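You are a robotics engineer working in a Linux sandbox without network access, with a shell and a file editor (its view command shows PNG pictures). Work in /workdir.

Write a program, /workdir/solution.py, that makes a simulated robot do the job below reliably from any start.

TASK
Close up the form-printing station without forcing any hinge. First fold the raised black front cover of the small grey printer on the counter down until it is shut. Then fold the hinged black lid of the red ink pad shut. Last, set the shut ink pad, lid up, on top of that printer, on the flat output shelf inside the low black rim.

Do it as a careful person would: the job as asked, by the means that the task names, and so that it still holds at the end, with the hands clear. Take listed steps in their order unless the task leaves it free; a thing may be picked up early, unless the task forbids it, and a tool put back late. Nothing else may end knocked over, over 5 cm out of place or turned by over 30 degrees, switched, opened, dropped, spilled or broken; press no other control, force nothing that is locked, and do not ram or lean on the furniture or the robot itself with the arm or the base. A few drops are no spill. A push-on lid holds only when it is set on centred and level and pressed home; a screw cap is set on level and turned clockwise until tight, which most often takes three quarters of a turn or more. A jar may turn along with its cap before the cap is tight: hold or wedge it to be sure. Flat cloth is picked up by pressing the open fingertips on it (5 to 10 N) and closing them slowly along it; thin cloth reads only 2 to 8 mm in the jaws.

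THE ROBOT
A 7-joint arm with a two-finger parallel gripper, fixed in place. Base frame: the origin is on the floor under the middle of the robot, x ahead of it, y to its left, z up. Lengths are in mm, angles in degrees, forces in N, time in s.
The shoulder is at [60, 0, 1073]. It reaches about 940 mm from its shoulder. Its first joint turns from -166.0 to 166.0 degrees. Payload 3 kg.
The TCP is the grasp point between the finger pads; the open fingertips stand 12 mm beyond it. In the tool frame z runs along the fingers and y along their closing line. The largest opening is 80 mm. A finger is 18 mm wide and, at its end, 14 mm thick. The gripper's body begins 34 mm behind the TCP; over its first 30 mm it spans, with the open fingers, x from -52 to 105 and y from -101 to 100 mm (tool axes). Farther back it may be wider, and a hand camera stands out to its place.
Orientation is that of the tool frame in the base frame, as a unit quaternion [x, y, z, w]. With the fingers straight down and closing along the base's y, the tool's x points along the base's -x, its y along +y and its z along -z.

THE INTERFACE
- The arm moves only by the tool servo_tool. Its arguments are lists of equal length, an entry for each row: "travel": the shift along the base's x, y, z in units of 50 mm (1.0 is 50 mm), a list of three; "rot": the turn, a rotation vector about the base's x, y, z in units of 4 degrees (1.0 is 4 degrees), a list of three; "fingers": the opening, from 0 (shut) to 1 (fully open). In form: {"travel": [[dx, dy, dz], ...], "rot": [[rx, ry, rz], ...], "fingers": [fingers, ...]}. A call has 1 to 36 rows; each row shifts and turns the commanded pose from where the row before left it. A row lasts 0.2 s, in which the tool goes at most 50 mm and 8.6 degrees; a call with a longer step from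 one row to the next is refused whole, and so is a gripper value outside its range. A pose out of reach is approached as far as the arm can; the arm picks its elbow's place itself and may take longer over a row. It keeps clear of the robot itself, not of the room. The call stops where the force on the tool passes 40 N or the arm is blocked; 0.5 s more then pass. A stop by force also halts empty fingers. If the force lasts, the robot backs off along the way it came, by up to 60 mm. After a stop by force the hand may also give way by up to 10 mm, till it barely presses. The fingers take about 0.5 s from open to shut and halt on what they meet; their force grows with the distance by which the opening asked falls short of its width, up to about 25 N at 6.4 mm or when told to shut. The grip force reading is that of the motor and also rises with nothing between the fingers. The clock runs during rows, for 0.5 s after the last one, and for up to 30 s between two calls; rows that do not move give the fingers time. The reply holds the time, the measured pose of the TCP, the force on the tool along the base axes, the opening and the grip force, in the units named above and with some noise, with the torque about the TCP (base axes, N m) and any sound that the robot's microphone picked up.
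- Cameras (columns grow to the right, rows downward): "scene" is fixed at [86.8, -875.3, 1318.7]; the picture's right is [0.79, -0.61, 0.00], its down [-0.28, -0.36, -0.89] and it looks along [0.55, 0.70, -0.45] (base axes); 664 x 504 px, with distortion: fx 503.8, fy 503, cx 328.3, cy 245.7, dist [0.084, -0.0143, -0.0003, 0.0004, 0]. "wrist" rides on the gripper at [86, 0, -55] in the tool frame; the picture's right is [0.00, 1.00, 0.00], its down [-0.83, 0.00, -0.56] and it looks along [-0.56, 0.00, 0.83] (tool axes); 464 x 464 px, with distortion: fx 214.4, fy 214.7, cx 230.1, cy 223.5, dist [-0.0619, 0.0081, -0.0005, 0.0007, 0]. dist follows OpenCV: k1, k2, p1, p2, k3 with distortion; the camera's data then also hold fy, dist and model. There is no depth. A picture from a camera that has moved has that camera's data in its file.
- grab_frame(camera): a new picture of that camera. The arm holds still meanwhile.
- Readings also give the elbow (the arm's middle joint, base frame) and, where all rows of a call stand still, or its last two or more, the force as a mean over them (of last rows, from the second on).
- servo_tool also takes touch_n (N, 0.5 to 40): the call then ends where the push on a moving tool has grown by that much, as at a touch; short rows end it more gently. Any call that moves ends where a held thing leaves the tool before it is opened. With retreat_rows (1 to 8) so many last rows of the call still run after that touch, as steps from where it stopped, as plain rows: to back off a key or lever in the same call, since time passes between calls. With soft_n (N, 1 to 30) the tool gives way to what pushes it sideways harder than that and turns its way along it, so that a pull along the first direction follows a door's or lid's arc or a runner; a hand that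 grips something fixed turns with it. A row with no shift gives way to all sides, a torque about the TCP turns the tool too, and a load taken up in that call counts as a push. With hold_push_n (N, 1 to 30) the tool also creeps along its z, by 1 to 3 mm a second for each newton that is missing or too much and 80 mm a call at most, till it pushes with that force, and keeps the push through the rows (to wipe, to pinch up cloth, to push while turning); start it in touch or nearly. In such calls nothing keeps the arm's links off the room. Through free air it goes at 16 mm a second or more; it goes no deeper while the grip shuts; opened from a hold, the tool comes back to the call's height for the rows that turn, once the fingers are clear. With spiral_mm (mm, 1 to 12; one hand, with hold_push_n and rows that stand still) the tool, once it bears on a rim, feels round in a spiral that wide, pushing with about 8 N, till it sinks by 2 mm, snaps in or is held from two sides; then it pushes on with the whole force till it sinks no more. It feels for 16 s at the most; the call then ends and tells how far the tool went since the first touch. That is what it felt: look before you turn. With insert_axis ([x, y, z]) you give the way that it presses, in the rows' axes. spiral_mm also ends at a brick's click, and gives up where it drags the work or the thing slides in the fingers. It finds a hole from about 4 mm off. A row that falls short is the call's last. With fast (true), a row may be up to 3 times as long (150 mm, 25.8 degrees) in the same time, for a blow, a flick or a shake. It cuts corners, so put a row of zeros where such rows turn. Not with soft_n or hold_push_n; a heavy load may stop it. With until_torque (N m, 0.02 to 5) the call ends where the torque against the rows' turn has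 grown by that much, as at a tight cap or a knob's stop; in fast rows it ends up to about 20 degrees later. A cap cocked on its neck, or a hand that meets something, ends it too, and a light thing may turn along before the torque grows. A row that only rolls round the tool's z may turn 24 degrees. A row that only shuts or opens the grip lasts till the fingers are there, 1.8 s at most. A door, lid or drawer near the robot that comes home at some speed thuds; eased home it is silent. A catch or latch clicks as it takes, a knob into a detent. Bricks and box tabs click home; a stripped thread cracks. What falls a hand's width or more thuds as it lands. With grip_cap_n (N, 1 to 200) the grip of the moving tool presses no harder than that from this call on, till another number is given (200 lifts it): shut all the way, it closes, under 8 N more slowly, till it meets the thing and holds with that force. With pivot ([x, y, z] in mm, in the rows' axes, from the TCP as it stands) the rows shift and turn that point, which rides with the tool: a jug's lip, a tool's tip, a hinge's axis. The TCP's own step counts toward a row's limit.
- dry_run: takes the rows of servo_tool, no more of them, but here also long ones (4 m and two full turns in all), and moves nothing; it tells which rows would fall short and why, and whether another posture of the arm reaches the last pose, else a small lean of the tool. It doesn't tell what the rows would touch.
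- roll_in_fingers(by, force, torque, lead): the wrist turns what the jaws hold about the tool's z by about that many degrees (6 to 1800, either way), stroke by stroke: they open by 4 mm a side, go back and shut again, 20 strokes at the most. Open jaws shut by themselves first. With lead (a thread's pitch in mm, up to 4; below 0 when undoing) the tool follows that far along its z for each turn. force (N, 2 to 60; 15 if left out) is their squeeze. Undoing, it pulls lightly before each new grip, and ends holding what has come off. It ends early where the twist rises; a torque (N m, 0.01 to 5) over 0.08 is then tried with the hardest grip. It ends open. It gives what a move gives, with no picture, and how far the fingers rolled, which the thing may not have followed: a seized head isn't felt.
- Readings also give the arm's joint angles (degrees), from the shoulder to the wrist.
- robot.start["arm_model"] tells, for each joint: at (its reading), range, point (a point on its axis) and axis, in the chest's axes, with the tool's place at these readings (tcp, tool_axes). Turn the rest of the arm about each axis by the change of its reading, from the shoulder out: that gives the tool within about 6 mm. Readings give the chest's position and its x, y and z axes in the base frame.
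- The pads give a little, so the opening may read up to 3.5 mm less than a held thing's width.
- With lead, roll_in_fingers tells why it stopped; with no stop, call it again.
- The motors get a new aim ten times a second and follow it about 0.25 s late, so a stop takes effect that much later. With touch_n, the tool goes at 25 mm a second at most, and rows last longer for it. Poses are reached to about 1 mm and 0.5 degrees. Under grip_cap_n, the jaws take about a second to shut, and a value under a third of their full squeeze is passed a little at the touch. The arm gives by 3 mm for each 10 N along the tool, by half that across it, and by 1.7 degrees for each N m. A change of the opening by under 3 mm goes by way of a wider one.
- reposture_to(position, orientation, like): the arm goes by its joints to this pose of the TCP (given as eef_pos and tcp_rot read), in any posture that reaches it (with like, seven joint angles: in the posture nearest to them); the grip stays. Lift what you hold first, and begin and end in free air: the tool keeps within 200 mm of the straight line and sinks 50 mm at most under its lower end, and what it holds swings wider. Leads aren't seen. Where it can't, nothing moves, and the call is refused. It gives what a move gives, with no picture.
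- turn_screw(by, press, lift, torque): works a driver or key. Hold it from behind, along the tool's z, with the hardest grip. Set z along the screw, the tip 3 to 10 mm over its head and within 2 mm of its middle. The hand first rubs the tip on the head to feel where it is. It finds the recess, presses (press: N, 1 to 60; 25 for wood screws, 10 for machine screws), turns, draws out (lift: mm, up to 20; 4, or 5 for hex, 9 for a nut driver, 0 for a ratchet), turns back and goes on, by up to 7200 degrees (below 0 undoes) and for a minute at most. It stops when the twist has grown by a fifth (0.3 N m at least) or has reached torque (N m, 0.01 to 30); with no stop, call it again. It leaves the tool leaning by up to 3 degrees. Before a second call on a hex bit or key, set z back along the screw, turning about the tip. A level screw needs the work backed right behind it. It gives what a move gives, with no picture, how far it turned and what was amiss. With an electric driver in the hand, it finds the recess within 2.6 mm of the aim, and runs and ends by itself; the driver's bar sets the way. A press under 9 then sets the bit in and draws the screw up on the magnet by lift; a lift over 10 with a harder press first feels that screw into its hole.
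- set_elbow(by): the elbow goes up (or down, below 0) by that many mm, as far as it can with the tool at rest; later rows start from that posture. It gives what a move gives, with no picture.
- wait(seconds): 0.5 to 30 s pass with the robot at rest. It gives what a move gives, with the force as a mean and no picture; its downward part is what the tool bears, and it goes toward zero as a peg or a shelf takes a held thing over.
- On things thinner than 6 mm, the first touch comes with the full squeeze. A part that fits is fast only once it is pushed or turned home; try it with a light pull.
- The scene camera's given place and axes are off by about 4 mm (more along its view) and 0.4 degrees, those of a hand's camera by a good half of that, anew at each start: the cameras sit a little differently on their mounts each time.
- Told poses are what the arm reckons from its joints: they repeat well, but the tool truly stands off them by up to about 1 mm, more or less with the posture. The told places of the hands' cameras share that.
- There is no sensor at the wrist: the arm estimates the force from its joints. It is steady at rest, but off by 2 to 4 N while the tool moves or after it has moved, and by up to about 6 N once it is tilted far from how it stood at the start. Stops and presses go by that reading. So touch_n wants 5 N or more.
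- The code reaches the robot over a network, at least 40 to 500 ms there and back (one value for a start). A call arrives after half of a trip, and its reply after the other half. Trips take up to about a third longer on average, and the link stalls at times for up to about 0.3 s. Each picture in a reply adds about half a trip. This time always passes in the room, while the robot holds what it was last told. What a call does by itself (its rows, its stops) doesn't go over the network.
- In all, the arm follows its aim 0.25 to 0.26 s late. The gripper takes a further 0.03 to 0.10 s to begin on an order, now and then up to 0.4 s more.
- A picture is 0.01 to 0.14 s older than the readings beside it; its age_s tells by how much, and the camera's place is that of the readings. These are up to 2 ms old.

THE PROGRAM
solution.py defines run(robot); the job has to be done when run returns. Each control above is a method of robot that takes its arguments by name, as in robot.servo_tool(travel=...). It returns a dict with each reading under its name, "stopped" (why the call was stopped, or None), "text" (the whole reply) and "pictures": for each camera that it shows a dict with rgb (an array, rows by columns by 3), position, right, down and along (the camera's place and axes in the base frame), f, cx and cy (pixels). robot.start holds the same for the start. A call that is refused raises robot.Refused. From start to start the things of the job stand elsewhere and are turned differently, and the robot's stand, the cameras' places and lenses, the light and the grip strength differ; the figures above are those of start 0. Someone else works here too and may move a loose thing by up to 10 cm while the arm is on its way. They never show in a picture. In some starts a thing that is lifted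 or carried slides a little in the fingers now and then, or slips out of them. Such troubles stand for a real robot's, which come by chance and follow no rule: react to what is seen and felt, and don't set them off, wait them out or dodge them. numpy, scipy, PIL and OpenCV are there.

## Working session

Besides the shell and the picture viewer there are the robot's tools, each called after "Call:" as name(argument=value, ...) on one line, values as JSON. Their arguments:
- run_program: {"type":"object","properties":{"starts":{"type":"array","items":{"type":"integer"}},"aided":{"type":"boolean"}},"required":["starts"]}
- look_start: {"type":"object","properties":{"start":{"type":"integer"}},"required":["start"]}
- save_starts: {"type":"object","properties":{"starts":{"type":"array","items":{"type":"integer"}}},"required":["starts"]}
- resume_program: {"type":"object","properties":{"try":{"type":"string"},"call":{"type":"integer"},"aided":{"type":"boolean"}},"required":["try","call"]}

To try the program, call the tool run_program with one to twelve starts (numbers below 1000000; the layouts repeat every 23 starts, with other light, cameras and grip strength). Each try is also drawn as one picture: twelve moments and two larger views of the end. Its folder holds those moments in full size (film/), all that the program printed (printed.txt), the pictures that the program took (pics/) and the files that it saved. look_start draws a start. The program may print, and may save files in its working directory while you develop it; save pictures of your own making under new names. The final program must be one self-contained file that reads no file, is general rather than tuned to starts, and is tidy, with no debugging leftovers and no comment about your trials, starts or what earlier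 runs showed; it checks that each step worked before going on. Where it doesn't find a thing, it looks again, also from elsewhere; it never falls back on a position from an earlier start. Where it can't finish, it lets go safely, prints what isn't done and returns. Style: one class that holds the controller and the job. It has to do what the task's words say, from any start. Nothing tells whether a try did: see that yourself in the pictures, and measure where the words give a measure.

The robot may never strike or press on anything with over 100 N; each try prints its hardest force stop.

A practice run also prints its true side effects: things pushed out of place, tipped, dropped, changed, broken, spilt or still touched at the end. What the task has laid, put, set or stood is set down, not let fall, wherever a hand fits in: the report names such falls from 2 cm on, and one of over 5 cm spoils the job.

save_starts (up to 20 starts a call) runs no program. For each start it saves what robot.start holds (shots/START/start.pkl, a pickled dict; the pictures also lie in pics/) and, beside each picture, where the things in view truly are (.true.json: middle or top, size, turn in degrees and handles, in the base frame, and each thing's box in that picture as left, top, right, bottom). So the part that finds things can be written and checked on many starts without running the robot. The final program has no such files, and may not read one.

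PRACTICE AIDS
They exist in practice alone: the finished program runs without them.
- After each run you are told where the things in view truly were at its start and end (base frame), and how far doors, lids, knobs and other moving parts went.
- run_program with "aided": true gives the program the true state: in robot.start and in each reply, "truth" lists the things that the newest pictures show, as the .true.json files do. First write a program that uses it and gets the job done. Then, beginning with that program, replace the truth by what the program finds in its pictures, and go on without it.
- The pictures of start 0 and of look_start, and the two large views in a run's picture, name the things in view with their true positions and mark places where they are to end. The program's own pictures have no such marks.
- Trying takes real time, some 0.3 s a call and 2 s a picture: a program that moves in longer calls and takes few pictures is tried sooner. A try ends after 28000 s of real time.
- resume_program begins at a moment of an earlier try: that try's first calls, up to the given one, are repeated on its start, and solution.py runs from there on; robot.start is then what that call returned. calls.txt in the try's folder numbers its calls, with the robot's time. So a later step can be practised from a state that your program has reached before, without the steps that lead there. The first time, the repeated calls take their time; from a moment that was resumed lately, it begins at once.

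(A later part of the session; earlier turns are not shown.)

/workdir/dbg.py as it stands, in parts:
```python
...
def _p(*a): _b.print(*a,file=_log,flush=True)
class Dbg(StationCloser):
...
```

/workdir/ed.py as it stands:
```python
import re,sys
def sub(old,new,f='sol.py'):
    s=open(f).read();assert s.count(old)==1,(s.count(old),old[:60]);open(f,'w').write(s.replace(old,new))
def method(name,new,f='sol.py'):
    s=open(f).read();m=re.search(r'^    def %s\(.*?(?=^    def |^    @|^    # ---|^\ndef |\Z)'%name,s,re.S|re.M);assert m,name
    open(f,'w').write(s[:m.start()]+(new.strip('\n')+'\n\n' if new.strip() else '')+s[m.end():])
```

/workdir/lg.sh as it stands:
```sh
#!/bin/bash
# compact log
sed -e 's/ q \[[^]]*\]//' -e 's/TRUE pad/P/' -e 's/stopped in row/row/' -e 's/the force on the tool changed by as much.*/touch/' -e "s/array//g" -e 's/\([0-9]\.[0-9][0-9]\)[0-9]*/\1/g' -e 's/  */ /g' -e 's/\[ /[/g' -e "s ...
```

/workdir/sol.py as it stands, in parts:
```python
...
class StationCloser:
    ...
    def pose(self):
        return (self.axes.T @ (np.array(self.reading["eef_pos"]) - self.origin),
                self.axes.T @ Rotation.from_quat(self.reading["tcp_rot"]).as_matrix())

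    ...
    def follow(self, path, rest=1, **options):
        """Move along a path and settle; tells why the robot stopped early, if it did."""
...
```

```bash
cd /workdir && for r in 17 21; do echo "== $r"; ./lg.sh 020_start$r 220 | sed -n '/^grasp (/,$p' | sed -E 's/ F \[[^]]*\]//; s/ cov -?0\.0//' | cut -c1-150 | sed -n '7,26p'; done
```

```text
== 17
 t112.0 n1 at [197. -134.2 783.3] gap 71.4 P [197.8 -134.1 766. ] yaw -0 tilt 0 lid -0.0 
 t127.5 n68 at [-126.9 -49.2 1035.4] gap 71.4 P [-107.1 -49.7 988. ] yaw -90 tilt 60 lid 59.2 
 t131.6 n16 {touch_n: 7} at [-126. -47.4 960.2] gap 71.4 P [-126.1 -47.7 940. ] yaw -90 tilt 5 lid 4.7 
 t134.4 n21 {touch_n: 5, grip_cap_n: 8} at [-126.1 -47.4 953.9] gap 71.8 P [-126.1 -47.7 937. ] yaw -89 tilt 0 lid -0.0 STOP row 11: touch
 t136.1 n1 at [-126.2 -47.4 953.9] gap 80.1 P [-126.1 -47.7 937. ] yaw -89 tilt 0 lid -0.0 
 t137.6 n3 {grip_cap_n: 200} at [-126.5 -47.9 974.3] gap 80.1 P [-126.1 -47.7 937. ] yaw -89 tilt 0 lid -0.0 
 t139.1 n3 at [-126.6 -59.6 1006.6] gap 80.1 P [-126.1 -47.7 937. ] yaw -89 tilt 0 lid -0.0 
 t141.6 n7 at [-62.1 -166.6 1045. ] gap 80.1 P [-126.1 -47.7 937. ] yaw -89 tilt 0 lid -0.0 
spot_pad {foot: ([-126.8, -47.6, 931. ]), yaw: 90.64, angle: 0, share: 1.0} P [-126.1 -47.7 937. ] yaw -89 tilt 0 lid -0.0
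elbow [-103.5 22.4 49.2 112.7 -86.8 26.8 -112.9] [-96.1 19.7 40.3 112.8 -83.6 23.6 -113.3] time: 143.7
eef_pos: [435.7, -582.2, 1044.9]
tcp_rot: [0.80, -0.43, 0.26, 0.30]
contact_force: [0.0, -1.2, 0.9]
moment: [0.0, 0.27, -0.09]
finger_gap: 80.1
finger_force: 0.1
joint angles: [-96.1, 
== 21
 t109.8 n1 at [205.2 -127.1 783.5] gap 71.2 P [205. -127.1 766. ] yaw -180 tilt 0 lid -0.0 
 t132.2 n96 at [-125.8 0.8 1033.8] gap 70.9 P [-159.3 5.3 978. ] yaw 90 tilt 82 lid 83.2 
 t134.0 n15 {touch_n: 7} at [-126.5 1.5 1025.4] gap 71.0 P [-159.3 5.3 971. ] yaw 90 tilt 81 lid 82.2 STOP row 4: touch
dangling 90.42 P [-159.3 5.3 971. ] yaw 90 tilt 81 lid 82.2
 t135.5 n2 at [-126.8 -0.7 1037. ] gap 71.0 P [-159.3 2.3 982. ] yaw 90 tilt 81 lid 82.2 
 t137.8 n6 at [-71.3 -0. 1037.6] gap 71.0 P [-103.3 3.4 982. ] yaw 90 tilt 81 lid 82.2 
 t141.3 n34 {touch_n: 5} at [-71.7 1.1 1024.3] gap 71.0 P [-104.3 4.4 969. ] yaw 90 tilt 80 lid 81.8 STOP row 13: touch
 t144.4 n10 at [-126.6 0.1 998.2] gap 71.1 P [-133.3 3.4 957. ] yaw 90 tilt 33 lid 34.7 
 t147.2 n8 {touch_n: 7} at [-126.8 0.1 968.4] gap 71.1 P [-127.3 2.4 943. ] yaw 90 tilt 7 lid 8.3 
 t148.7 n2 {touch_n: 7} at [-127. 0.1 961. ] gap 71.1 P [-127.3 2.4 939. ] yaw 90 tilt 2 lid 2.1 
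 t151.3 n21 {touch_n: 5, grip_cap_n: 8} at [-127.3 0.1 957.7] gap 71.5 P [-127.3 2.4 937. ] yaw 90 tilt 0 lid 0.8 STOP row 8: touch
 t153.3 n1 at [-127.3 0.1 957.7] gap 80.0 P [-127.3 2.4 937. ] yaw 90 tilt 0 lid 0.8 
 t155.0 n3 {grip_cap_n: 200} at [-126.9 0.1 977.8] gap 80.0 P [-127.3 2.4 937. ] yaw 90 tilt 0 lid 0.8 
 t156.7 n3 at [-127.3 -19.6 1006.3] gap 80.0 P [-127.3 2.4 937. ] yaw 90 tilt 0 lid 0.8 
 t159.5 n7 at [-94.9 -174.6 1040.5] gap 80.0 P [-127.3 2.4 937. ] yaw 90 tilt 0 lid 0.8 
spot_pad {foot: ([-127.2, 1.6, 931. ]), yaw: 90.19, angle: 0, share: 1.0} P [-127.3 2.4 937. ] yaw 90 tilt 0 lid 0.8
elbow [90.1 29.5 -57.9 113.4 -35.6 13.8 -103.1] [74.8 22.4 -40.5 110.9 -55. 20.2 -90.9] time: 162.4
eef_pos: [627.2, 419.8, 1040.7]
tcp_rot: [0.90, -0.00, 0.42, 0.00]
contact_force: [-1.2, -0.1, 1.8]
```

```bash
cd /workdir && cat > hook.py <<'E'
# test hook: the first carry loses the pad at a chosen place
_pc=Dbg.carry
def _carry(s,path):
    s.n=getattr(s,'n',0)+1
    if s.n>1: return _pc(s,path)
    key=(round(s.origin[0]/50),round(s.origin[1]/50))
    x,z=WHERE.get(key,(230,1030));_p('hook',key,x,z)
    i=int(np.argmin([np.hypot(p[0]-x,p[2]-z) for p,R in path]))
    f=s.follow
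    def cut(path,rest=1,**k):
        del s.follow
        s.follow(path[:i-1],rest=0);s.gap=77;s.follow(path[i-1:i+1],rest=2);s.gap=0;s.follow([s.pose()],rest=3);return 'lost'
    s.follow=cut
    return _pc(s,path)
Dbg.carry=_carry
WHERE={}
E
grep -h "^frame" runs/019_start1/log.txt runs/019_start22/log.txt runs/020_start17/log.txt runs/020_start21/log.txt runs/010_start5/log.txt | awk 'NR%2==0' | cut -c1-50
```

```text
frame [802.7 375.9   0. ] -90.05 mount [ 88.7   1.
frame [750.3 225.8   0. ] -90.04 mount [ 86.2   0.
frame [ 374.  -748.8    0. ] -179.93 mount [ 87.  
frame [801.4 324.7   0. ] -90.1 mount [ 83.9   1.7
frame [ 833.5 -229.5    0. ] -134.71 mount [ 86.6 
```

```bash
cd /workdir && python - <<'E'
from ed import *
sub("key=(round(s.origin[0]/50),round(s.origin[1]/50))","key=min(WHERE,key=lambda k:np.hypot(*(s.origin[:2]-k)))",'hook.py')
sub("WHERE={}","WHERE={(802,376):(230,1020),(750,226):(230,930),(374,-749):(100,1040),(801,325):(30,1040),(833,-229):(-40,1040)}",'hook.py')
E
cat sol.py dbg.py hook.py > solution.py
```

```text
(no output)
```

Call:
run_program(starts=[47,45,40,44,28], aided=true)

```text
start 47: the program ran to its end; ended at 179 s after 63 calls; force stops 0; side effects: none; picture: runs/021_start47/film.png
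truly, at the start (base frame, mm): printer cover middle [802.0, 320.0, 937.0], turned to 80.0 degrees (shut 0.0, open 135.0); ink pad lid middle [742.0, 157.0, 802.0], turned to 105.1 degrees (shut 0.0, open 178.0); ink pad middle [691.0, 148.0, 766.0], turned -80.0 degrees; printer output shelf top [800.0, 510.0, 931.0], turned -90.0 degrees; printer power switch middle [636.0, 285.0, 789.0], turned to -12.0 degrees (shut -12.0, open 12.0); paper guide middle [724.0, 292.0, 813.0], slid to 0.0 (shut 0.0, open 34.0)
truly, at the end (base frame, mm): printer cover middle [802.0, 348.0, 871.0], turned to -0.0 degrees (shut 0.0, open 135.0); ink pad lid middle [755.0, 500.0, 945.0], turned to -0.0 degrees (shut 0.0, open 178.0); ink pad middle [755.0, 500.0, 937.0], turned -180.0 degrees; printer output shelf top [800.0, 510.0, 931.0], turned -90.0 degrees; form printer middle [813.0, 411.0, 857.0], turned -90.0 degrees; paper guide middle [724.0, 293.0, 813.0], slid to -0.0 (shut 0.0, open 34.0); printer power switch middle [636.0, 285.0, 789.0], turned to -12.0 degrees (shut -12.0, open 12.0); print key middle [980.0, 530.0, 932.0], slid to -0.0 (shut 0.0, open 2.0); copy key middle [360.0, 770.0, 986.0], slid to -0.0 (shut 0.0, open 2.0); form printer plug middle [1044.0, 615.0, 1060.0], turned -90.0 degrees
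truly, parts that move: printer cover turns from 0 (shut) to 135 (open) degrees: 80 at the start, -0 to 80 on the way, -0 at the end; ink pad lid turns from 0 (shut) to 178 (open) degrees: 105.1 at the start, -0 to 105.1 on the way, -0 at the end; printer power switch turns from -12 (shut) to 12 (open) degrees: -12 at the start, -12 to -12 on the way, -12 at the end; paper guide slides from 0 (shut) to 34 (open) mm: 0 at the start, 0 to 0 on the way, -0 at the end; print key slides from 0 (shut) to 2 (open) mm: -0 at the start, -0 to -0 on the way, -0 at the end; copier lid turns from 0 (shut) to 80 (open) degrees: -0 at the start, -0 to -0 on the way, -0 at the end; copy key slides from 0 (shut) to 2 (open) mm: -0 at the start, -0 to -0 on the way, -0 at the end
Done: the cover and the ink pad are shut, and the pad lies on the output shelf.

start 45: the program ran to its end; ended at 253 s after 94 calls; force stops 0; side effects: none; picture: runs/021_start45/film.png
truly, at the start (base frame, mm): printer cover middle [752.0, 170.0, 937.0], turned to 80.0 degrees (shut 0.0, open 135.0); ink pad lid middle [578.0, 27.0, 802.0], turned to 105.1 degrees (shut 0.0, open 178.0); ink pad middle [627.0, 10.0, 766.0], turned 70.0 degrees; printer output shelf top [750.0, 360.0, 931.0], turned -90.0 degrees
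truly, at the end (base frame, mm): printer cover middle [752.0, 198.0, 871.0], turned to -0.0 degrees (shut 0.0, open 135.0); ink pad lid middle [749.0, 354.0, 945.0], turned to 0.0 degrees (shut 0.0, open 178.0); ink pad middle [749.0, 354.0, 937.0], turned -180.0 degrees; printer output shelf top [750.0, 360.0, 931.0], turned -90.0 degrees; form printer middle [763.0, 261.0, 857.0], turned -90.0 degrees; print key middle [930.0, 380.0, 932.0], slid to -0.0 (shut 0.0, open 2.0); form printer plug middle [994.0, 465.0, 1060.0], turned -90.0 degrees; paper guide middle [674.0, 142.0, 813.0], slid to 0.0 (shut 0.0, open 34.0); printer power switch middle [586.0, 135.0, 789.0], turned to -12.0 degrees (shut -12.0, open 12.0); form printer cord middle [969.0, 461.0, 859.0]; wad of forms middle [869.0, -64.0, 1014.0], turned -90.0 degrees; top sheet of the pile middle [877.0, -64.0, 1030.0], its own corners [[765.0, 71.0, 1005.0], [757.0, -190.0, 1056.0], [988.0, -198.0, 1058.0], [997.0, 66.0, 1027.0]], 100% lying open
truly, parts that move: printer cover turns from 0 (shut) to 135 (open) degrees: 80 at the start, -0 to 80 on the way, -0 at the end; ink pad lid turns from 0 (shut) to 178 (open) degrees: 105.1 at the start, -0 to 105.1 on the way, 0 at the end; paper guide slides from 0 (shut) to 34 (open) mm: 0 at the start, 0 to 0 on the way, 0 at the end; printer power switch turns from -12 (shut) to 12 (open) degrees: -12 at the start, -12 to -12 on the way, -12 at the end; print key slides from 0 (shut) to 2 (open) mm: -0 at the start, -0 to -0 on the way, -0 at the end; copier lid turns from 0 (shut) to 80 (open) degrees: -0 at the start, -0 to -0 on the way, -0 at the end; copy key slides from 0 (shut) to 2 (open) mm: -0 at the start, -0 to -0 on the way, -0 at the end
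Done: the cover and the ink pad are shut, and the pad lies on the output shelf.

start 40: the program ran to its end; ended at 221 s after 68 calls; force stops 0; side effects: none; picture: runs/021_start40/film.png
truly, at the start (base frame, mm): printer cover middle [320.0, -752.0, 937.0], turned to 80.0 degrees (shut 0.0, open 135.0); ink pad lid middle [175.0, -676.0, 802.0], turned to 105.1 degrees (shut 0.0, open 178.0); ink pad middle [176.0, -624.0, 766.0], turned 179.0 degrees; printer output shelf top [510.0, -750.0, 931.0], turned -180.0 degrees; copy key middle [770.0, -310.0, 986.0], slid to -0.0 (shut 0.0, open 2.0)
truly, at the end (base frame, mm): printer cover middle [348.0, -752.0, 871.0], turned to -0.0 degrees (shut 0.0, open 135.0); ink pad lid middle [503.0, -725.0, 945.0], turned to -0.0 degrees (shut 0.0, open 178.0); ink pad middle [503.0, -725.0, 937.0], turned -90.0 degrees; printer output shelf top [510.0, -750.0, 931.0], turned 180.0 degrees; form printer middle [411.0, -763.0, 857.0], turned 180.0 degrees; paper guide middle [293.0, -674.0, 813.0], slid to 0.0 (shut 0.0, open 34.0); printer power switch middle [285.0, -586.0, 789.0], turned to -12.0 degrees (shut -12.0, open 12.0); print key middle [530.0, -930.0, 932.0], slid to -0.0 (shut 0.0, open 2.0); form printer plug middle [615.0, -994.0, 1060.0], turned 180.0 degrees
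truly, parts that move: printer cover turns from 0 (shut) to 135 (open) degrees: 80 at the start, -0 to 80 on the way, -0 at the end; ink pad lid turns from 0 (shut) to 178 (open) degrees: 105.1 at the start, -0 to 105.1 on the way, -0 at the end; copy key slides from 0 (shut) to 2 (open) mm: -0 at the start, -0 to -0 on the way, -0 at the end; paper guide slides from 0 (shut) to 34 (open) mm: 0 at the start, 0 to 0 on the way, 0 at the end; printer power switch turns from -12 (shut) to 12 (open) degrees: -12 at the start, -12 to -12 on the way, -12 at the end; print key slides from 0 (shut) to 2 (open) mm: -0 at the start, -0 to -0 on the way, -0 at the end; copier lid turns from 0 (shut) to 80 (open) degrees: -0 at the start, -0 to -0 on the way, -0 at the end
Done: the cover and the ink pad are shut, and the pad lies on the output shelf.

start 44: the program ran to its end; ended at 229 s after 96 calls; force stops 0; side effects: ink pad tipped; ink pad was dropped, not set down; ink pad was let fall 19 cm into its place; picture: runs/021_start44/film.png
truly, at the start (base frame, mm): printer cover middle [802.0, 270.0, 937.0], turned to 80.0 degrees (shut 0.0, open 135.0); ink pad lid middle [620.0, 120.0, 802.0], turned to 105.1 degrees (shut 0.0, open 178.0); ink pad middle [672.0, 120.0, 766.0], turned 90.0 degrees; printer output shelf top [800.0, 460.0, 931.0], turned -90.0 degrees
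truly, at the end (base frame, mm): printer cover middle [802.0, 298.0, 871.0], turned to -0.0 degrees (shut 0.0, open 135.0); ink pad lid middle [679.0, 241.0, 865.0], turned to 0.3 degrees (shut 0.0, open 178.0); ink pad middle [687.0, 241.0, 865.0], turned -178.0 degrees; printer output shelf top [800.0, 460.0, 931.0], turned -90.0 degrees; form printer middle [813.0, 361.0, 857.0], turned -90.0 degrees; paper guide middle [724.0, 243.0, 813.0], slid to 0.0 (shut 0.0, open 34.0); printer power switch middle [636.0, 235.0, 789.0], turned to -12.0 degrees (shut -12.0, open 12.0); print key middle [980.0, 480.0, 932.0], slid to -0.0 (shut 0.0, open 2.0); form printer plug middle [1044.0, 565.0, 1060.0], turned -90.0 degrees; copier lid middle [634.0, 880.0, 1005.0], turned to -0.0 degrees (shut 0.0, open 80.0); form printer cord middle [1019.0, 562.0, 859.0]
truly, parts that move: printer cover turns from 0 (shut) to 135 (open) degrees: 80 at the start, -0 to 80 on the way, -0 at the end; ink pad lid turns from 0 (shut) to 178 (open) degrees: 105.1 at the start, -0 to 105.2 on the way, 0.3 at the end; paper guide slides from 0 (shut) to 34 (open) mm: 0 at the start, 0 to 0 on the way, 0 at the end; printer power switch turns from -12 (shut) to 12 (open) degrees: -12 at the start, -12 to -12 on the way, -12 at the end; print key slides from 0 (shut) to 2 (open) mm: -0 at the start, -0 to -0 on the way, -0 at the end; copier lid turns from 0 (shut) to 80 (open) degrees: -0 at the start, -0 to -0 on the way, -0 at the end
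Stopped: the ink pad isn't to be seen. Not done: set the ink pad on the shelf.

start 28: the program ran to its end; ended at 188 s after 67 calls; force stops 0; side effects: ink pad tipped; fishskin was pushed out of place; fishskin was pushed out of place; picture: runs/021_start28/film.png
truly, at the start (base frame, mm): printer cover middle [793.0, -270.0, 937.0], turned to 80.0 degrees (shut 0.0, open 135.0); ink pad lid middle [548.0, -263.0, 802.0], turned to 105.1 degrees (shut 0.0, open 178.0); ink pad middle [581.0, -303.0, 766.0], turned 39.0 degrees; printer output shelf top [926.0, -134.0, 931.0], turned -135.0 degrees
truly, at the end (base frame, mm): printer cover middle [813.0, -250.0, 871.0], turned to -0.0 degrees (shut 0.0, open 135.0); ink pad lid middle [903.0, -123.0, 933.0], turned to -0.0 degrees (shut 0.0, open 178.0); ink pad middle [903.0, -123.0, 941.0], turned 135.0 degrees; printer output shelf top [926.0, -134.0, 931.0], turned -135.0 degrees; form printer middle [866.0, -213.0, 857.0], turned -135.0 degrees; paper guide middle [719.0, -234.0, 813.0], slid to 0.0 (shut 0.0, open 34.0); printer power switch middle [651.0, -177.0, 789.0], turned to -12.0 degrees (shut -12.0, open 12.0); print key middle [1068.0, -247.0, 932.0], slid to -0.0 (shut 0.0, open 2.0); copy key middle [799.0, 361.0, 986.0], slid to -0.0 (shut 0.0, open 2.0); form printer plug middle [1173.0, -232.0, 1060.0], turned -135.0 degrees
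truly, parts that move: printer cover turns from 0 (shut) to 135 (open) degrees: 80 at the start, -0 to 80 on the way, -0 at the end; ink pad lid turns from 0 (shut) to 178 (open) degrees: 105.1 at the start, -0 to 105.1 on the way, -0 at the end; paper guide slides from 0 (shut) to 34 (open) mm: 0 at the start, 0 to 0 on the way, 0 at the end; printer power switch turns from -12 (shut) to 12 (open) degrees: -12 at the start, -12 to -12 on the way, -12 at the end; print key slides from 0 (shut) to 2 (open) mm: -0 at the start, -0 to -0 on the way, -0 at the end; copy key slides from 0 (shut) to 2 (open) mm: -0 at the start, -0 to -0 on the way, -0 at the end; copier lid turns from 0 (shut) to 80 (open) degrees: -0 at the start, -0 to -0 on the way, -0 at the end
Done: the cover and the ink pad are shut, and the pad lies on the output shelf.
```

```bash
cd /workdir && for r in 47 45 40 44 28; do echo "== $r"; ./lg.sh 021_start$r 220 | sed -n '/^hook/,$p' | sed -E 's/ F \[[^]]*\]//; s/ cov -?0\.0//' | awk 'NR<=4 || /spot_pad|hold_push|STOP/ && !/touch/' | cut -c1-150 | head -n 9; done
```

```text
== 47
hook (802, 376) 230 1020
 t95.4 n21 at [230.4 -100.2 952.9] gap 71.7 P [231.2 -100. 938. ] yaw 90 tilt 1 lid 0.4 
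 t96.9 n2 at [229.3 -99.8 1009. ] gap 76.8 P [227.2 -100. 766. ] yaw 91 tilt 0 lid -0.0 HEARD thud 
 t98.8 n1 at [229.3 -99.8 1009.1] gap 0.0 P [227.2 -100. 766. ] yaw 91 tilt 0 lid -0.0 
spot_pad {foot: ([226.5, -100.3, 760. ]), yaw: 90.89, angle: 0, share: 1.0} P [227.2 -100. 766. ] yaw 91 tilt 0 lid -0.0
 t112.4 n3 {hold_push_n: 7} at [229. -112.1 787.8] gap 0.0 P [230.2 -111. 766. ] yaw 91 tilt 0 lid -0.0 
spot_pad {foot: ([229.5, -110.7, 760. ]), yaw: 90.83, angle: 0, share: 0.92} P [230.2 -111. 766. ] yaw 91 tilt 0 lid -0.0
 t134.4 n34 {hold_push_n: 7} at [229.7 -113.2 787.8] gap 69.3 P [230.2 -111. 766. ] yaw 176 tilt 0 lid -0.0 
spot_pad {foot: ([229.8, -112.1, 760. ]), yaw: 176.49, angle: 0, share: 0.95} P [230.2 -111. 766. ] yaw 176 tilt 0 lid -0.0
== 45
hook (750, 226) 230 930
 t86.9 n17 at [219.8 -116.4 813.2] gap 0.0 P [219.3 -121.8 766. ] yaw 160 tilt 0 lid -0.0 STOP row 8: the held thing left the tool; the commanded pose
 t89.8 n2 at [230.5 -95.2 923. ] gap 77.1 P [219.3 -121.8 766. ] yaw 160 tilt 0 lid -0.0 
 t91.8 n1 at [230.5 -95.2 922.9] gap 0.0 P [219.3 -121.8 766. ] yaw 160 tilt 0 lid -0.0 
spot_pad {foot: ([218.1, -122.1, 760. ]), yaw: 161.74, angle: 0, share: 0.8} P [219.3 -121.8 766. ] yaw 160 tilt 0 lid -0.0
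 t115.9 n45 at [230.8 -94.1 974.2] gap 0.0 P [228.5 -97.9 766. ] yaw 91 tilt 0 lid -0.0 HEARD thud STOP row 24: the held thing left the tool; the comm
spot_pad {foot: ([229.6, -97.7, 760. ]), yaw: 91.44, angle: 0, share: 1.0} P [228.5 -97.9 766. ] yaw 91 tilt 0 lid -0.0
 t135.2 n3 {hold_push_n: 7} at [236.8 -102.1 790.5] gap 0.0 P [228.4 -112.9 766. ] yaw 91 tilt 0 lid -0.0 
spot_pad {foot: ([227.5, -114.1, 760. ]), yaw: 92.0, angle: 0, share: 0.87} P [228.4 -112.9 766. ] yaw 91 tilt 0 lid -0.0
== 40
hook (374, -749) 100 1040
 t121.7 n80 at [170.7 -95.7 1047.7] gap 71.6 P [171.6 -95.5 1038. ] yaw -90 tilt 0 lid 0.0 
 t123.2 n2 at [110. -90.1 1050.1] gap 76.8 P [170.6 -96.5 766. ] yaw -89 tilt 0 lid -0.0 HEARD thud 
 t125.1 n1 at [109.9 -90.1 1050.1] gap 0.0 P [170.6 -96.5 766. ] yaw -89 tilt 0 lid -0.0 
spot_pad {foot: ([171. , -96.6, 760. ]), yaw: 90.46, angle: 0, share: 0.72} P [170.6 -96.5 766. ] yaw -89 tilt 0 lid -0.0
 t147.3 n11 {hold_push_n: 7} at [229.4 -118.4 789. ] gap 0.0 P [228.6 -114.6 766. ] yaw -89 tilt 0 lid -0.0 
spot_pad {foot: ([229.7, -113.9, 760. ]), yaw: 90.11, angle: 0, share: 0.87} P [228.6 -114.6 766. ] yaw -89 tilt 0 lid -0.0
 t171.3 n34 {hold_push_n: 7} at [229. -112.5 787.8] gap 70.2 P [230.6 -108.6 766. ] yaw -7 tilt 0 lid -0.0 
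spot_pad {foot: ([229.5, -109.5, 760. ]), yaw: 172.86, angle: 0, share: 0.95} P [230.6 -108.6 766. ] yaw -7 tilt 0 lid -0.0
== 44
hook (801, 325) 30 1040
 t182.4 n28 at [93.7 -95.5 1036.1] gap 71.8 P [93.6 -95.7 1026. ] yaw -90 tilt 0 lid 0.2 
 t183.8 n2 at [37. -83.8 1036.2] gap 76.8 P [83.7 -112.7 865. ] yaw -89 tilt 89 lid 0.3 HEARD thud 
 t185.6 n1 at [37.1 -83.8 1036.3] gap 0.0 P [83.7 -113.7 865. ] yaw -88 tilt 90 lid 0.3 
spot_pad {foot: ([166.7, -110. , 760. ]), yaw: 89.87, angle: 0, share: 0.20} P [83.7 -113.7 865. ] yaw -88 tilt 90 lid 0.3
spot_pad {foot: ([-128.8, -90.4, 931. ]), yaw: 0.79, angle: 0, share: 0.47} P [83.7 -113.7 865. ] yaw -88 tilt 90 lid 0.3
spot_pad {foot: ([276.6, -110.8, 760. ]), yaw: 90.62, angle: 0, share: 0.25} P [83.7 -113.7 865. ] yaw -88 tilt 90 lid 0.3
spot_pad {foot: ([-127.8, 63.1, 931. ]), yaw: -0.62, angle: 0, share: 0.31} P [83.7 -113.7 865. ] yaw -88 tilt 90 lid 0.3
spot_pad {foot: ([113.7, -25.9, 760. ]), yaw: 63.43, angle: 0, share: 0.36} P [83.7 -113.7 865. ] yaw -88 tilt 90 lid 0.3
== 28
hook (833, -229) -40 1040
 t92.6 n37 at [21.9 -83. 1049.6] gap 71.6 P [21.1 -83.1 1039. ] yaw -90 tilt 0 lid 0.0 
 t94.0 n2 at [-37.5 -77.9 1049.6] gap 76.6 P [279.2 -89.1 770. ] yaw -90 tilt 180 lid -0.0 
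 t95.9 n1 at [-37.4 -77.8 1049.6] gap 0.0 P [279.2 -89.1 770. ] yaw -90 tilt 180 lid -0.0 
spot_pad {foot: ([-129.2, -88.1, 931. ]), yaw: 0.94, angle: 0, share: 0.47} P [279.2 -89.1 770. ] yaw -90 tilt 180 lid -0.0
spot_pad {foot: ([280.1, -88.6, 760. ]), yaw: 89.80, angle: 0, share: 0.95} P [279.2 -89.1 770. ] yaw -90 tilt 180 lid -0.0
 t114.7 n10 {hold_push_n: 7} at [229.4 -116.9 792.9] gap 0.0 P [229.7 -111.8 770. ] yaw -90 tilt 180 lid -0.0 
spot_pad {foot: ([229.4, -111.5, 760. ]), yaw: 89.93, angle: 0, share: 0.92} P [229.7 -111.8 770. ] yaw -90 tilt 180 lid -0.0
 t139.8 n34 {hold_push_n: 7} at [228.9 -115. 787.6] gap 69.9 P [227.6 -119.6 770. ] yaw -173 tilt 180 lid -0.0 
```

View /workdir/runs/021_start28/film.png

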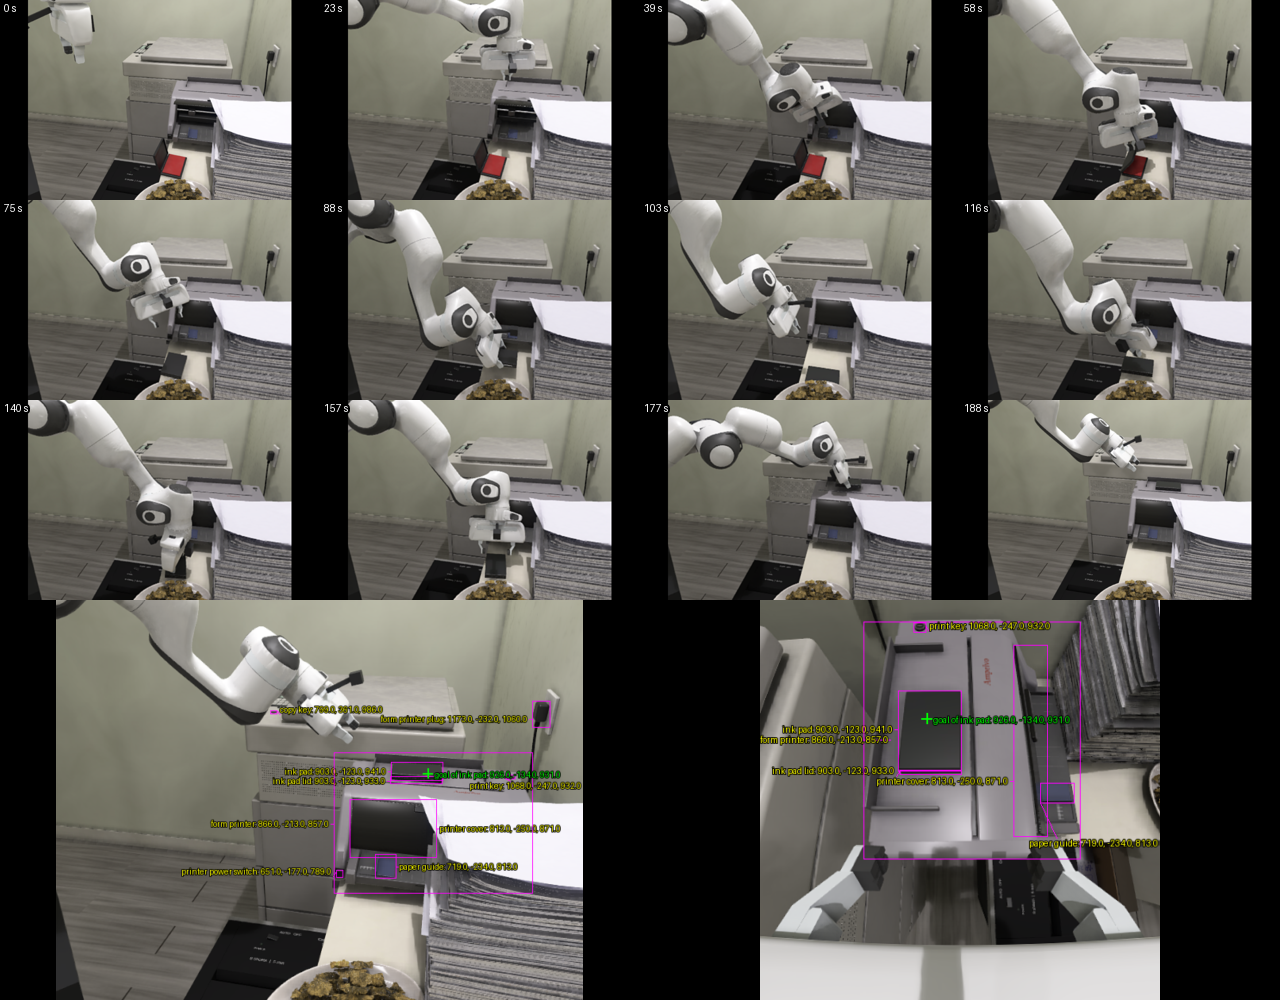

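```bash
cd /workdir && wc -l sol.py && sed -n 1,330p sol.py
```

```text
936 sol.py
"""Close up the form-printing station: shut the printer's cover, shut the ink pad, shelve the pad.

Lengths are in mm and angles in degrees. Once the printer has been found, all geometry is in the
station frame: its origin is on the floor under the middle of the cover's hinge, x points out of
the printer's front, y away from the counter's edge and z up. A pose is (position, rotation matrix),
a box is (middle, rotation matrix, half sizes) and a path is a list of poses, one for each row.
"""
import functools
import itertools

import cv2
import numpy as np
from scipy.ndimage import map_coordinates
from scipy.spatial.transform import Rotation

X, Y, UP = np.eye(3)
COUNTER_Z, COUNTER_EDGE, SHELF_Z = 760.0, -168.0, 931.0
SHELF_LOW, SHELF_HIGH = np.array([-190, -118]), np.array([-82, 118])
PAD_HALF = np.array([55.0, 36.0, 8.0])
OPEN = 80.0
# The pad is turned at the first height above a surface; from the second, a dangling tray touches nothing.
LIFT, HIGH_LIFT = 40 * UP, 90 * UP

# Boxes are listed by two opposite corners.
# Where the middle of the ink pad's underside may be: on the free counter, or on the printer.
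FREE_COUNTER = ((104, -170, COUNTER_Z), (340, 0, COUNTER_Z))
PRINTER_TOP = ((-190, -180, SHELF_Z), (0, 120, SHELF_Z))
# Where the camera goes to look at them, from their middles; it looks aslant at the printer, whose top glares.
COUNTER_EYES = ((0, -65, 240), (-50, -130, 210), (70, -120, 210), (0, -90, 330), (-70, -30, 220))
PRINTER_EYES = ((0, -130, 210), (70, -120, 210), (0, -65, 240), (0, -90, 330), (-50, -130, 210))
# Where the hand has the most room around the pad.
ROOMY_PLACE = np.array([230.0, -115.0, COUNTER_Z])
# How much farther than the pad the fingertips turn when they twist it on a surface.
TWIST_SLIP = 1.3
# The room that the open pad may take up.
PAD_ROOM = ((121, -200, COUNTER_Z), (340, 0, 842))
# The open pad's tray and felt in its own frame (the hinge is toward y), and its lid from the hinge.
TRAY, FELT = ((-55, -36, 0), (55, 36, 7.5)), ((-50.6, -31.5, 7.5), (50.6, 31.5, 10.2))
LID = ((0.5, -54.6, 0.2), (71.5, 54.6, 8))
# Dark marks on the printer's top: the paper slot and the rim's faces that look toward the robot.
MARKS = [((-77.5, -155, 930.8), (-72.5, 155, 931)), ((-191, -125, 931), (-115, -124.8, 942)),
         ((-191, 121, 931), (-115, 121.2, 942)), ((-189.7, -121, 931), (-189.5, 121, 953))]
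# What the fingertips may work on: the counter and the printer's body.
SURFACES = [((-260, -168, 700), (1500, 260, 760)), ((-196, -178, 760), (-8, 200, 931))]
# What nothing may touch: the printer's tray, cheek and rim, the paper stack and its top sheets,
# the dishes with their food, the copier and the wall.
OBSTACLES = [((0, -150, 783), (121, 175, 820)), ((0, -179, 760), (84, -151, 832)),
             ((-195, -125, 931), (-190, 125, 954)), ((-195, -125, 931), (-115, -121, 943)),
             ((133, 6, 760), (416, 240, 1055)), ((280, 0, 890), (416, 240, 1055)), ((120, -26, 980), (280, 240, 1030)),
             ((311, -115, 760), (440, 10, 788)), ((322, -150, 760), (440, 10, 792)),
             ((340, -220, 760), (440, 10, 800)), ((331, -115, 760), (440, 10, 813)),
             ((346, -185, 760), (1500, 260, 815)), ((-950, -480, 0), (-295, 260, 1035)),
             ((-1000, 245, 0), (1500, 300, 2000))]
# The hand in the tool frame: body, upper body, connectors, side box, camera stalk and camera.
HAND = [((-23, -101, -62), (23, 101, -34)), ((-31, -102, -108), (31, 102, -62)),
        ((-36, -95, -150), (36, 95, -108)), ((-52, -21, -90), (-25, 21, -45)),
        ((31, -5, -97), (78, 5, -68)), ((76, -14, -81), (108, 14, -47))]
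CAMERA = np.array([86.0, 0.0, -54.0])
# One finger in the tool frame, with y counted outward from its pad: tip, middle and root.
FINGER = [((-8.5, 0, -10), (8.5, 13.5, 12)), ((-9.5, 2, -22), (9.5, 21, -10)),
          ((-11, 8, -34), (11, 27, -22))]
# Two edges of a finger's dark pad that the wrist camera sees against the light finger.
FINGER_EDGES = [((9.7, 8.8, 8), (9.7, 8.9, -4.3)), ((7.7, 7.6, -6.4), (-5.3, 7.6, -6.4))]
WRIST_BACK, WRIST_ASIDE, WRIST_REACH = 207.0, 88.0, 700.0


class StationCloser:
    def __init__(self, robot):
        self.robot = robot
        self.reading = robot.start
        self.origin, self.axes = np.zeros(3), np.eye(3)
        self.mount = None
        self.gap = OPEN
        self.surfaces, self.obstacles = [], []
        self.cover_angle = None
        self.pad, self.doubted = None, []
        self.hand_points = self.skin([self.box(*corners) for corners in HAND], 15)

    # ------------------------------------------------------------------ geometry

    @staticmethod
    def turn(axis, angle):
        return Rotation.from_rotvec(np.multiply.outer(angle, axis), degrees=True).as_matrix()

    @staticmethod
    def skew(angle):
        """The angle as the least turn between two oblongs."""
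        return (angle + 90) % 180 - 90

    @staticmethod
    def box(low, high):
        low, high = np.array(low, float), np.array(high, float)
        return (low + high) / 2, np.eye(3), (high - low) / 2

    @staticmethod
    def placed(boxes, position, rotation):
        return [(position + rotation @ middle, rotation @ axes, half) for middle, axes, half in boxes]

    @staticmethod
    def skin(boxes, spacing):
        """Points spread over the boxes' faces."""
        points = []
        for middle, axes, half in boxes:
            grid = np.array(list(itertools.product(*[np.linspace(-1, 1, int(2 * h / spacing) + 2) for h in half])))
            points.append(middle + (grid[(abs(grid) == 1).any(1)] * half) @ axes.T)
        return np.concatenate(points)

    @staticmethod
    def distance(points, boxes):
        """Signed distance from each point to the nearest box."""
        nearest = np.full(points.shape[:-1], 1000, np.float32)
        flat = points.reshape(-1, 3).T.astype(np.float32)
        for middle, axes, half in boxes:
            beyond = abs(np.float32(axes.T) @ flat - np.float32(middle @ axes)[:, None]) - np.float32(half)[:, None]
            signed = np.sqrt((np.maximum(beyond, 0) ** 2).sum(0)) + np.minimum(beyond.max(0), 0)
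            nearest = np.minimum(nearest, signed.reshape(nearest.shape))
        return nearest

    def tool(self, spin, lean=(0, 0)):
        """Fingers down with the camera toward `spin`; the wrist leans by `lean` toward x and y."""
        return self.turn([-lean[1], lean[0], 0], 1) @ self.turn(UP, spin) @ np.diag([1.0, -1.0, -1.0])

    def finger_boxes(self, gap):
        boxes = [self.box(*corners) for corners in FINGER]
        return [((middle + Y * gap / 2) * [1, side, 1], axes, half)
                for middle, axes, half in boxes for side in (-1, 1)]

    def cover(self):
        """A flap: its hinge, its axes when shut (outward, along the hinge, off its face) and its panel."""
        return dict(hinge=921 * UP, axes=self.turn(Y, 62.4), panel=self.box((3, -149, -1), (104, 149, 3)))

    def lid(self, pad):
        axes = self.turn(UP, pad["yaw"])
        return dict(hinge=pad["foot"] + axes @ [0, 37, 8], axes=axes @ self.turn(UP, -90),
                    panel=self.box(*LID))

    def flap_box(self, flap, angle):
        return self.placed([flap["panel"]], flap["hinge"], flap["axes"] @ self.turn(-Y, angle))[0]

    def cover_boxes(self):
        return [] if self.cover_angle is None else [self.flap_box(self.cover(), self.cover_angle)]

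    def pad_boxes(self, pad):
        if not pad:
            return []
        axes = self.turn(UP, pad["yaw"])
        if pad["angle"] == 0:
            return [(pad["foot"] + UP * PAD_HALF[2], axes, PAD_HALF)]
        base = self.placed([self.box(*FELT), self.box(*TRAY)], pad["foot"], axes)
        return [*base, self.flap_box(self.lid(pad), pad["angle"])]

    def movables(self):
        """The cover and the ink pad, as they were last known to stand."""
        return self.cover_boxes() + self.pad_boxes(self.pad)

    # ------------------------------------------------------------------ planning

    def clearance(self, poses, gap, movables, touching=False, held=()):
        """Room around the hand at each pose; `touching` lets the fingers meet what they work on."""
        positions = np.array([pose[0] for pose in poses])[:, None]
        rotations = np.array([pose[1].T for pose in poses])
        fingers = positions + self.skin([*self.finger_boxes(gap), *held], 24) @ rotations
        wrist = positions + np.outer([-150, -200, -245], UP) @ rotations
        everything = self.obstacles + self.surfaces + movables
        return np.min([self.distance(positions + self.hand_points @ rotations, everything).min(1),
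                       self.distance(wrist, everything).min(1) - 46,
                       self.distance(fingers, self.obstacles if touching else everything).min(1)], 0)

    def arm(self, joints):
        """The tool's pose, and each joint's point and axis, at these joint angles."""
        model = self.robot.start["arm_model"]
        rotation = self.axes.T @ np.transpose(self.robot.start["chest axes"])
        shift = self.axes.T @ (np.array(self.robot.start["chest position"]) - self.origin)
        turns = Rotation.from_rotvec(np.array(model["axis"]) * (joints - model["at"])[:, None], degrees=True)
        points, axes = [], []
        for point, axis, turn in zip(model["point"], model["axis"], turns.as_matrix()):
            points.append(shift + rotation @ point)
            axes.append(rotation @ axis)
            rotation = rotation @ turn
            shift = points[-1] - rotation @ point
        return shift + rotation @ model["tcp"], rotation @ np.transpose(model["tool_axes"]), np.array(points), np.array(axes)

    def rehearse(self, joints, path, check_room=True):
        """The joint angles after following a path, or None where the arm can't or would brush something."""
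        low, high = np.transpose(self.robot.start["arm_model"]["range"])
        low, high = np.minimum(low + 5, joints - 2), np.maximum(high - 5, joints + 2)
        links = []
        for position, rotation in path:
            for _ in range(2):
                tcp, frame, points, axes = self.arm(joints)
                jacobian = np.vstack([np.cross(axes, tcp - points).T / 300, axes.T])
                error = np.r_[(position - tcp) / 300, Rotation.from_matrix(rotation @ frame.T).as_rotvec()]
                step = jacobian.T @ np.linalg.solve(jacobian @ jacobian.T + 1e-4 * np.eye(6), error)
                joints = joints + np.degrees(step)
            stretched = np.linalg.norm(points[4] - points[0]) > WRIST_REACH + 10
            if stretched or abs(error).max() > 0.03 or (joints < low).any() or (joints > high).any():
                return None
            links.append([*np.linspace(points[4], points[3], 5), points[4] + 25 * axes[5], points[4] - 25 * axes[5]])
        if check_room and self.distance(np.array(links), self.obstacles + self.surfaces).min() < 68:
            return None
        return joints

    def stretch(self, pose):
        """About how far the wrist must be from the shoulder to hold this pose."""
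        shoulder = self.arm(self.joints())[2][0]
        span = pose[1].T @ (pose[0] - WRIST_BACK * pose[1][:, 2] - shoulder)
        return np.hypot(np.hypot(*span[:2]) - WRIST_ASIDE, span[2])

    def line(self, start, goal, step, long_way=False):
        """Rows of at most `step` from one pose to another; the tool may roll the long way round."""
        change = start[1].T @ goal[1]
        swing = np.cross(UP, change[:, 2])
        swing *= np.degrees(np.arccos(np.clip(change[2, 2], -1, 1))) / max(np.linalg.norm(swing), 1e-9)
        rest = self.turn(swing, -1) @ change
        roll = np.degrees(np.arctan2(rest[1, 0], rest[0, 0]))
        roll -= np.copysign(360, roll) * long_way
        rows = max(np.linalg.norm(goal[0] - start[0]) / step, np.linalg.norm([*swing, roll]) / min(7, step / 2))
        shares = np.linspace(0, 1, int(rows) + 2)[1:]
        return list(zip(start[0] + np.outer(shares, goal[0] - start[0]),
                        start[1] @ self.turn(swing, shares) @ self.turn(UP, roll * shares)))

    def chain(self, poses, step):
        return [pose for start, goal in zip(poses, poses[1:]) for pose in self.line(start, goal, step)]

    @staticmethod
    def ways(start, goal):
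        """Corner points from place to place: out toward the robot and up, across, and in again."""
        ways = set()
        for edge, height in itertools.product((np.inf, -70, -100, -115, -130, -148, -175, -220),
                                              (0, 900, 950, 1000, 1050, 1110)):
            out, back = ([(x, min(y, edge), z + share * max(height - z, 0)) for share in (0.15, 1)]
                         for x, y, z in (start, goal))
            halfway = tuple(np.mean([out[1], back[1]], 0))
            ways |= {(tuple(start), first, out[1], middle, back[1], last, tuple(goal))
                     for first, middle, last in itertools.product(out, (out[1], halfway), back)}
        return sorted(ways)

    def route(self, joints, start, goal, gap, held=()):
        """A short, roomy way that keeps a held thing over the counter: (path, last joint angles), or None."""
        step, margins = 30, (10, 5) if held else (18, 11)
        for long_way in (False, True):
            if self.rehearse(joints, self.line(start, goal, step, long_way), False) is not None:
                break
        else:
            return None
        boxes = self.cover_boxes() + ([] if held else self.pad_boxes(self.pad))
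        ends = self.clearance([start, goal], gap, boxes, held=held)

        @functools.cache
        def leg(*corners):
            """The rows between two corners, each (place, which end's turn), and the margins that they keep."""
            first, last = ((np.array(place), (start, goal)[end][1]) for place, end in corners)
            rolls = corners[0][1] != corners[1][1]
            rows = self.line(first, last, step if rolls else 0.7 * step, long_way and rolls)
            away = np.linalg.norm(np.array([row[0] for row in rows])[:, None] - [start[0], goal[0]], axis=2)
            room = self.clearance(rows, gap, boxes, held=held) + 2
            kept = [m for m in margins if (room >= np.minimum((ends + away * m / 150).min(1), m)).all()]
            return rows + rows[-1:], kept

        def cost(choice):
            margin, way = choice
            overhang = max(0, COUNTER_EDGE + 70 - min(place[1] for place in way[1:-1])) if held else 0
            return np.linalg.norm(np.diff(way, axis=0), axis=1).sum() + len(set(way)) + 12 * overhang + 6e4 / margin ** 2

        for margin, way in sorted(itertools.product(margins, self.ways(start[0], goal[0])), key=cost):
            corners = list(zip(way, (0, 0, 0, 0, 1, 1, 1)))
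            pairs = [pair for pair in zip(corners, corners[1:]) if pair[0] != pair[1]]
            if all(margin in leg(*pair)[1] for pair in pairs):
                path = [row for pair in pairs for row in leg(*pair)[0]]
                after = self.rehearse(joints, path)
                if after is not None:
                    return path, after
        return None

    def first_workable(self, options, gap):
        """The first option whose poses the arm can get to and go through, with the way there."""
        for option in itertools.islice(options, 40):
            poses = option["poses"]
            way = self.route(self.joints(), self.pose(), poses[0], gap)
            if way and self.rehearse(way[1], self.chain([poses[0], *poses], 25)) is not None:
                return dict(option, way=way[0])
        return None

    @staticmethod
    def backed(pose, length):
        return pose[0] - length * pose[1][:, 2], pose[1]

    def roll_cost(self, rotation):
        return 0.5 * (1 - rotation[:, 0] @ self.pose()[1][:, 0])

    # ------------------------------------------------------------------ moving

    def pose(self):
        return (self.axes.T @ (np.array(self.reading["eef_pos"]) - self.origin),
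                self.axes.T @ Rotation.from_quat(self.reading["tcp_rot"]).as_matrix())

    def joints(self):
        return np.array(self.reading["joint angles"])

    def follow(self, path, rest=1, **options):
        """Move along a path and settle; tells why the robot stopped early, if it did."""
        poses = [self.pose(), *self.line(self.pose(), path[0], 40), *path[1:], *path[-1:] * rest]
        travel = np.diff([pose[0] for pose in poses], axis=0) @ self.axes.T / 50
        turns = Rotation.from_matrix([b[1] @ a[1].T for a, b in zip(poses, poses[1:])])
        rot = turns.as_rotvec(degrees=True) @ self.axes.T / 4
        for rows in np.array_split(np.arange(len(travel)), -(-len(travel) // 36)):
            self.reading = self.robot.servo_tool(travel=travel[rows].tolist(), rot=rot[rows].tolist(),
                                                 fingers=[self.gap / OPEN] * len(rows), **options)
            if self.reading["stopped"]:
                return self.reading["stopped"]
        return None

    def move(self, goal, step, **options):
        return self.follow(self.line(self.pose(), goal, step), **options)

    def shift(self, offset, step, **options):
        position, rotation = self.pose()
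        return self.move((position + offset, rotation), step, **options)

    def set_gap(self, gap):
        if gap != self.gap:
            self.gap = gap
            self.follow([self.pose()], rest=3)

    def raise_elbow(self):
        """Undo the elbow's sideways drift; for use in free air."""
        if abs(self.joints()[2]) > 35:
            self.reading = self.robot.set_elbow(by=100)

    # ------------------------------------------------------------------ pictures
```

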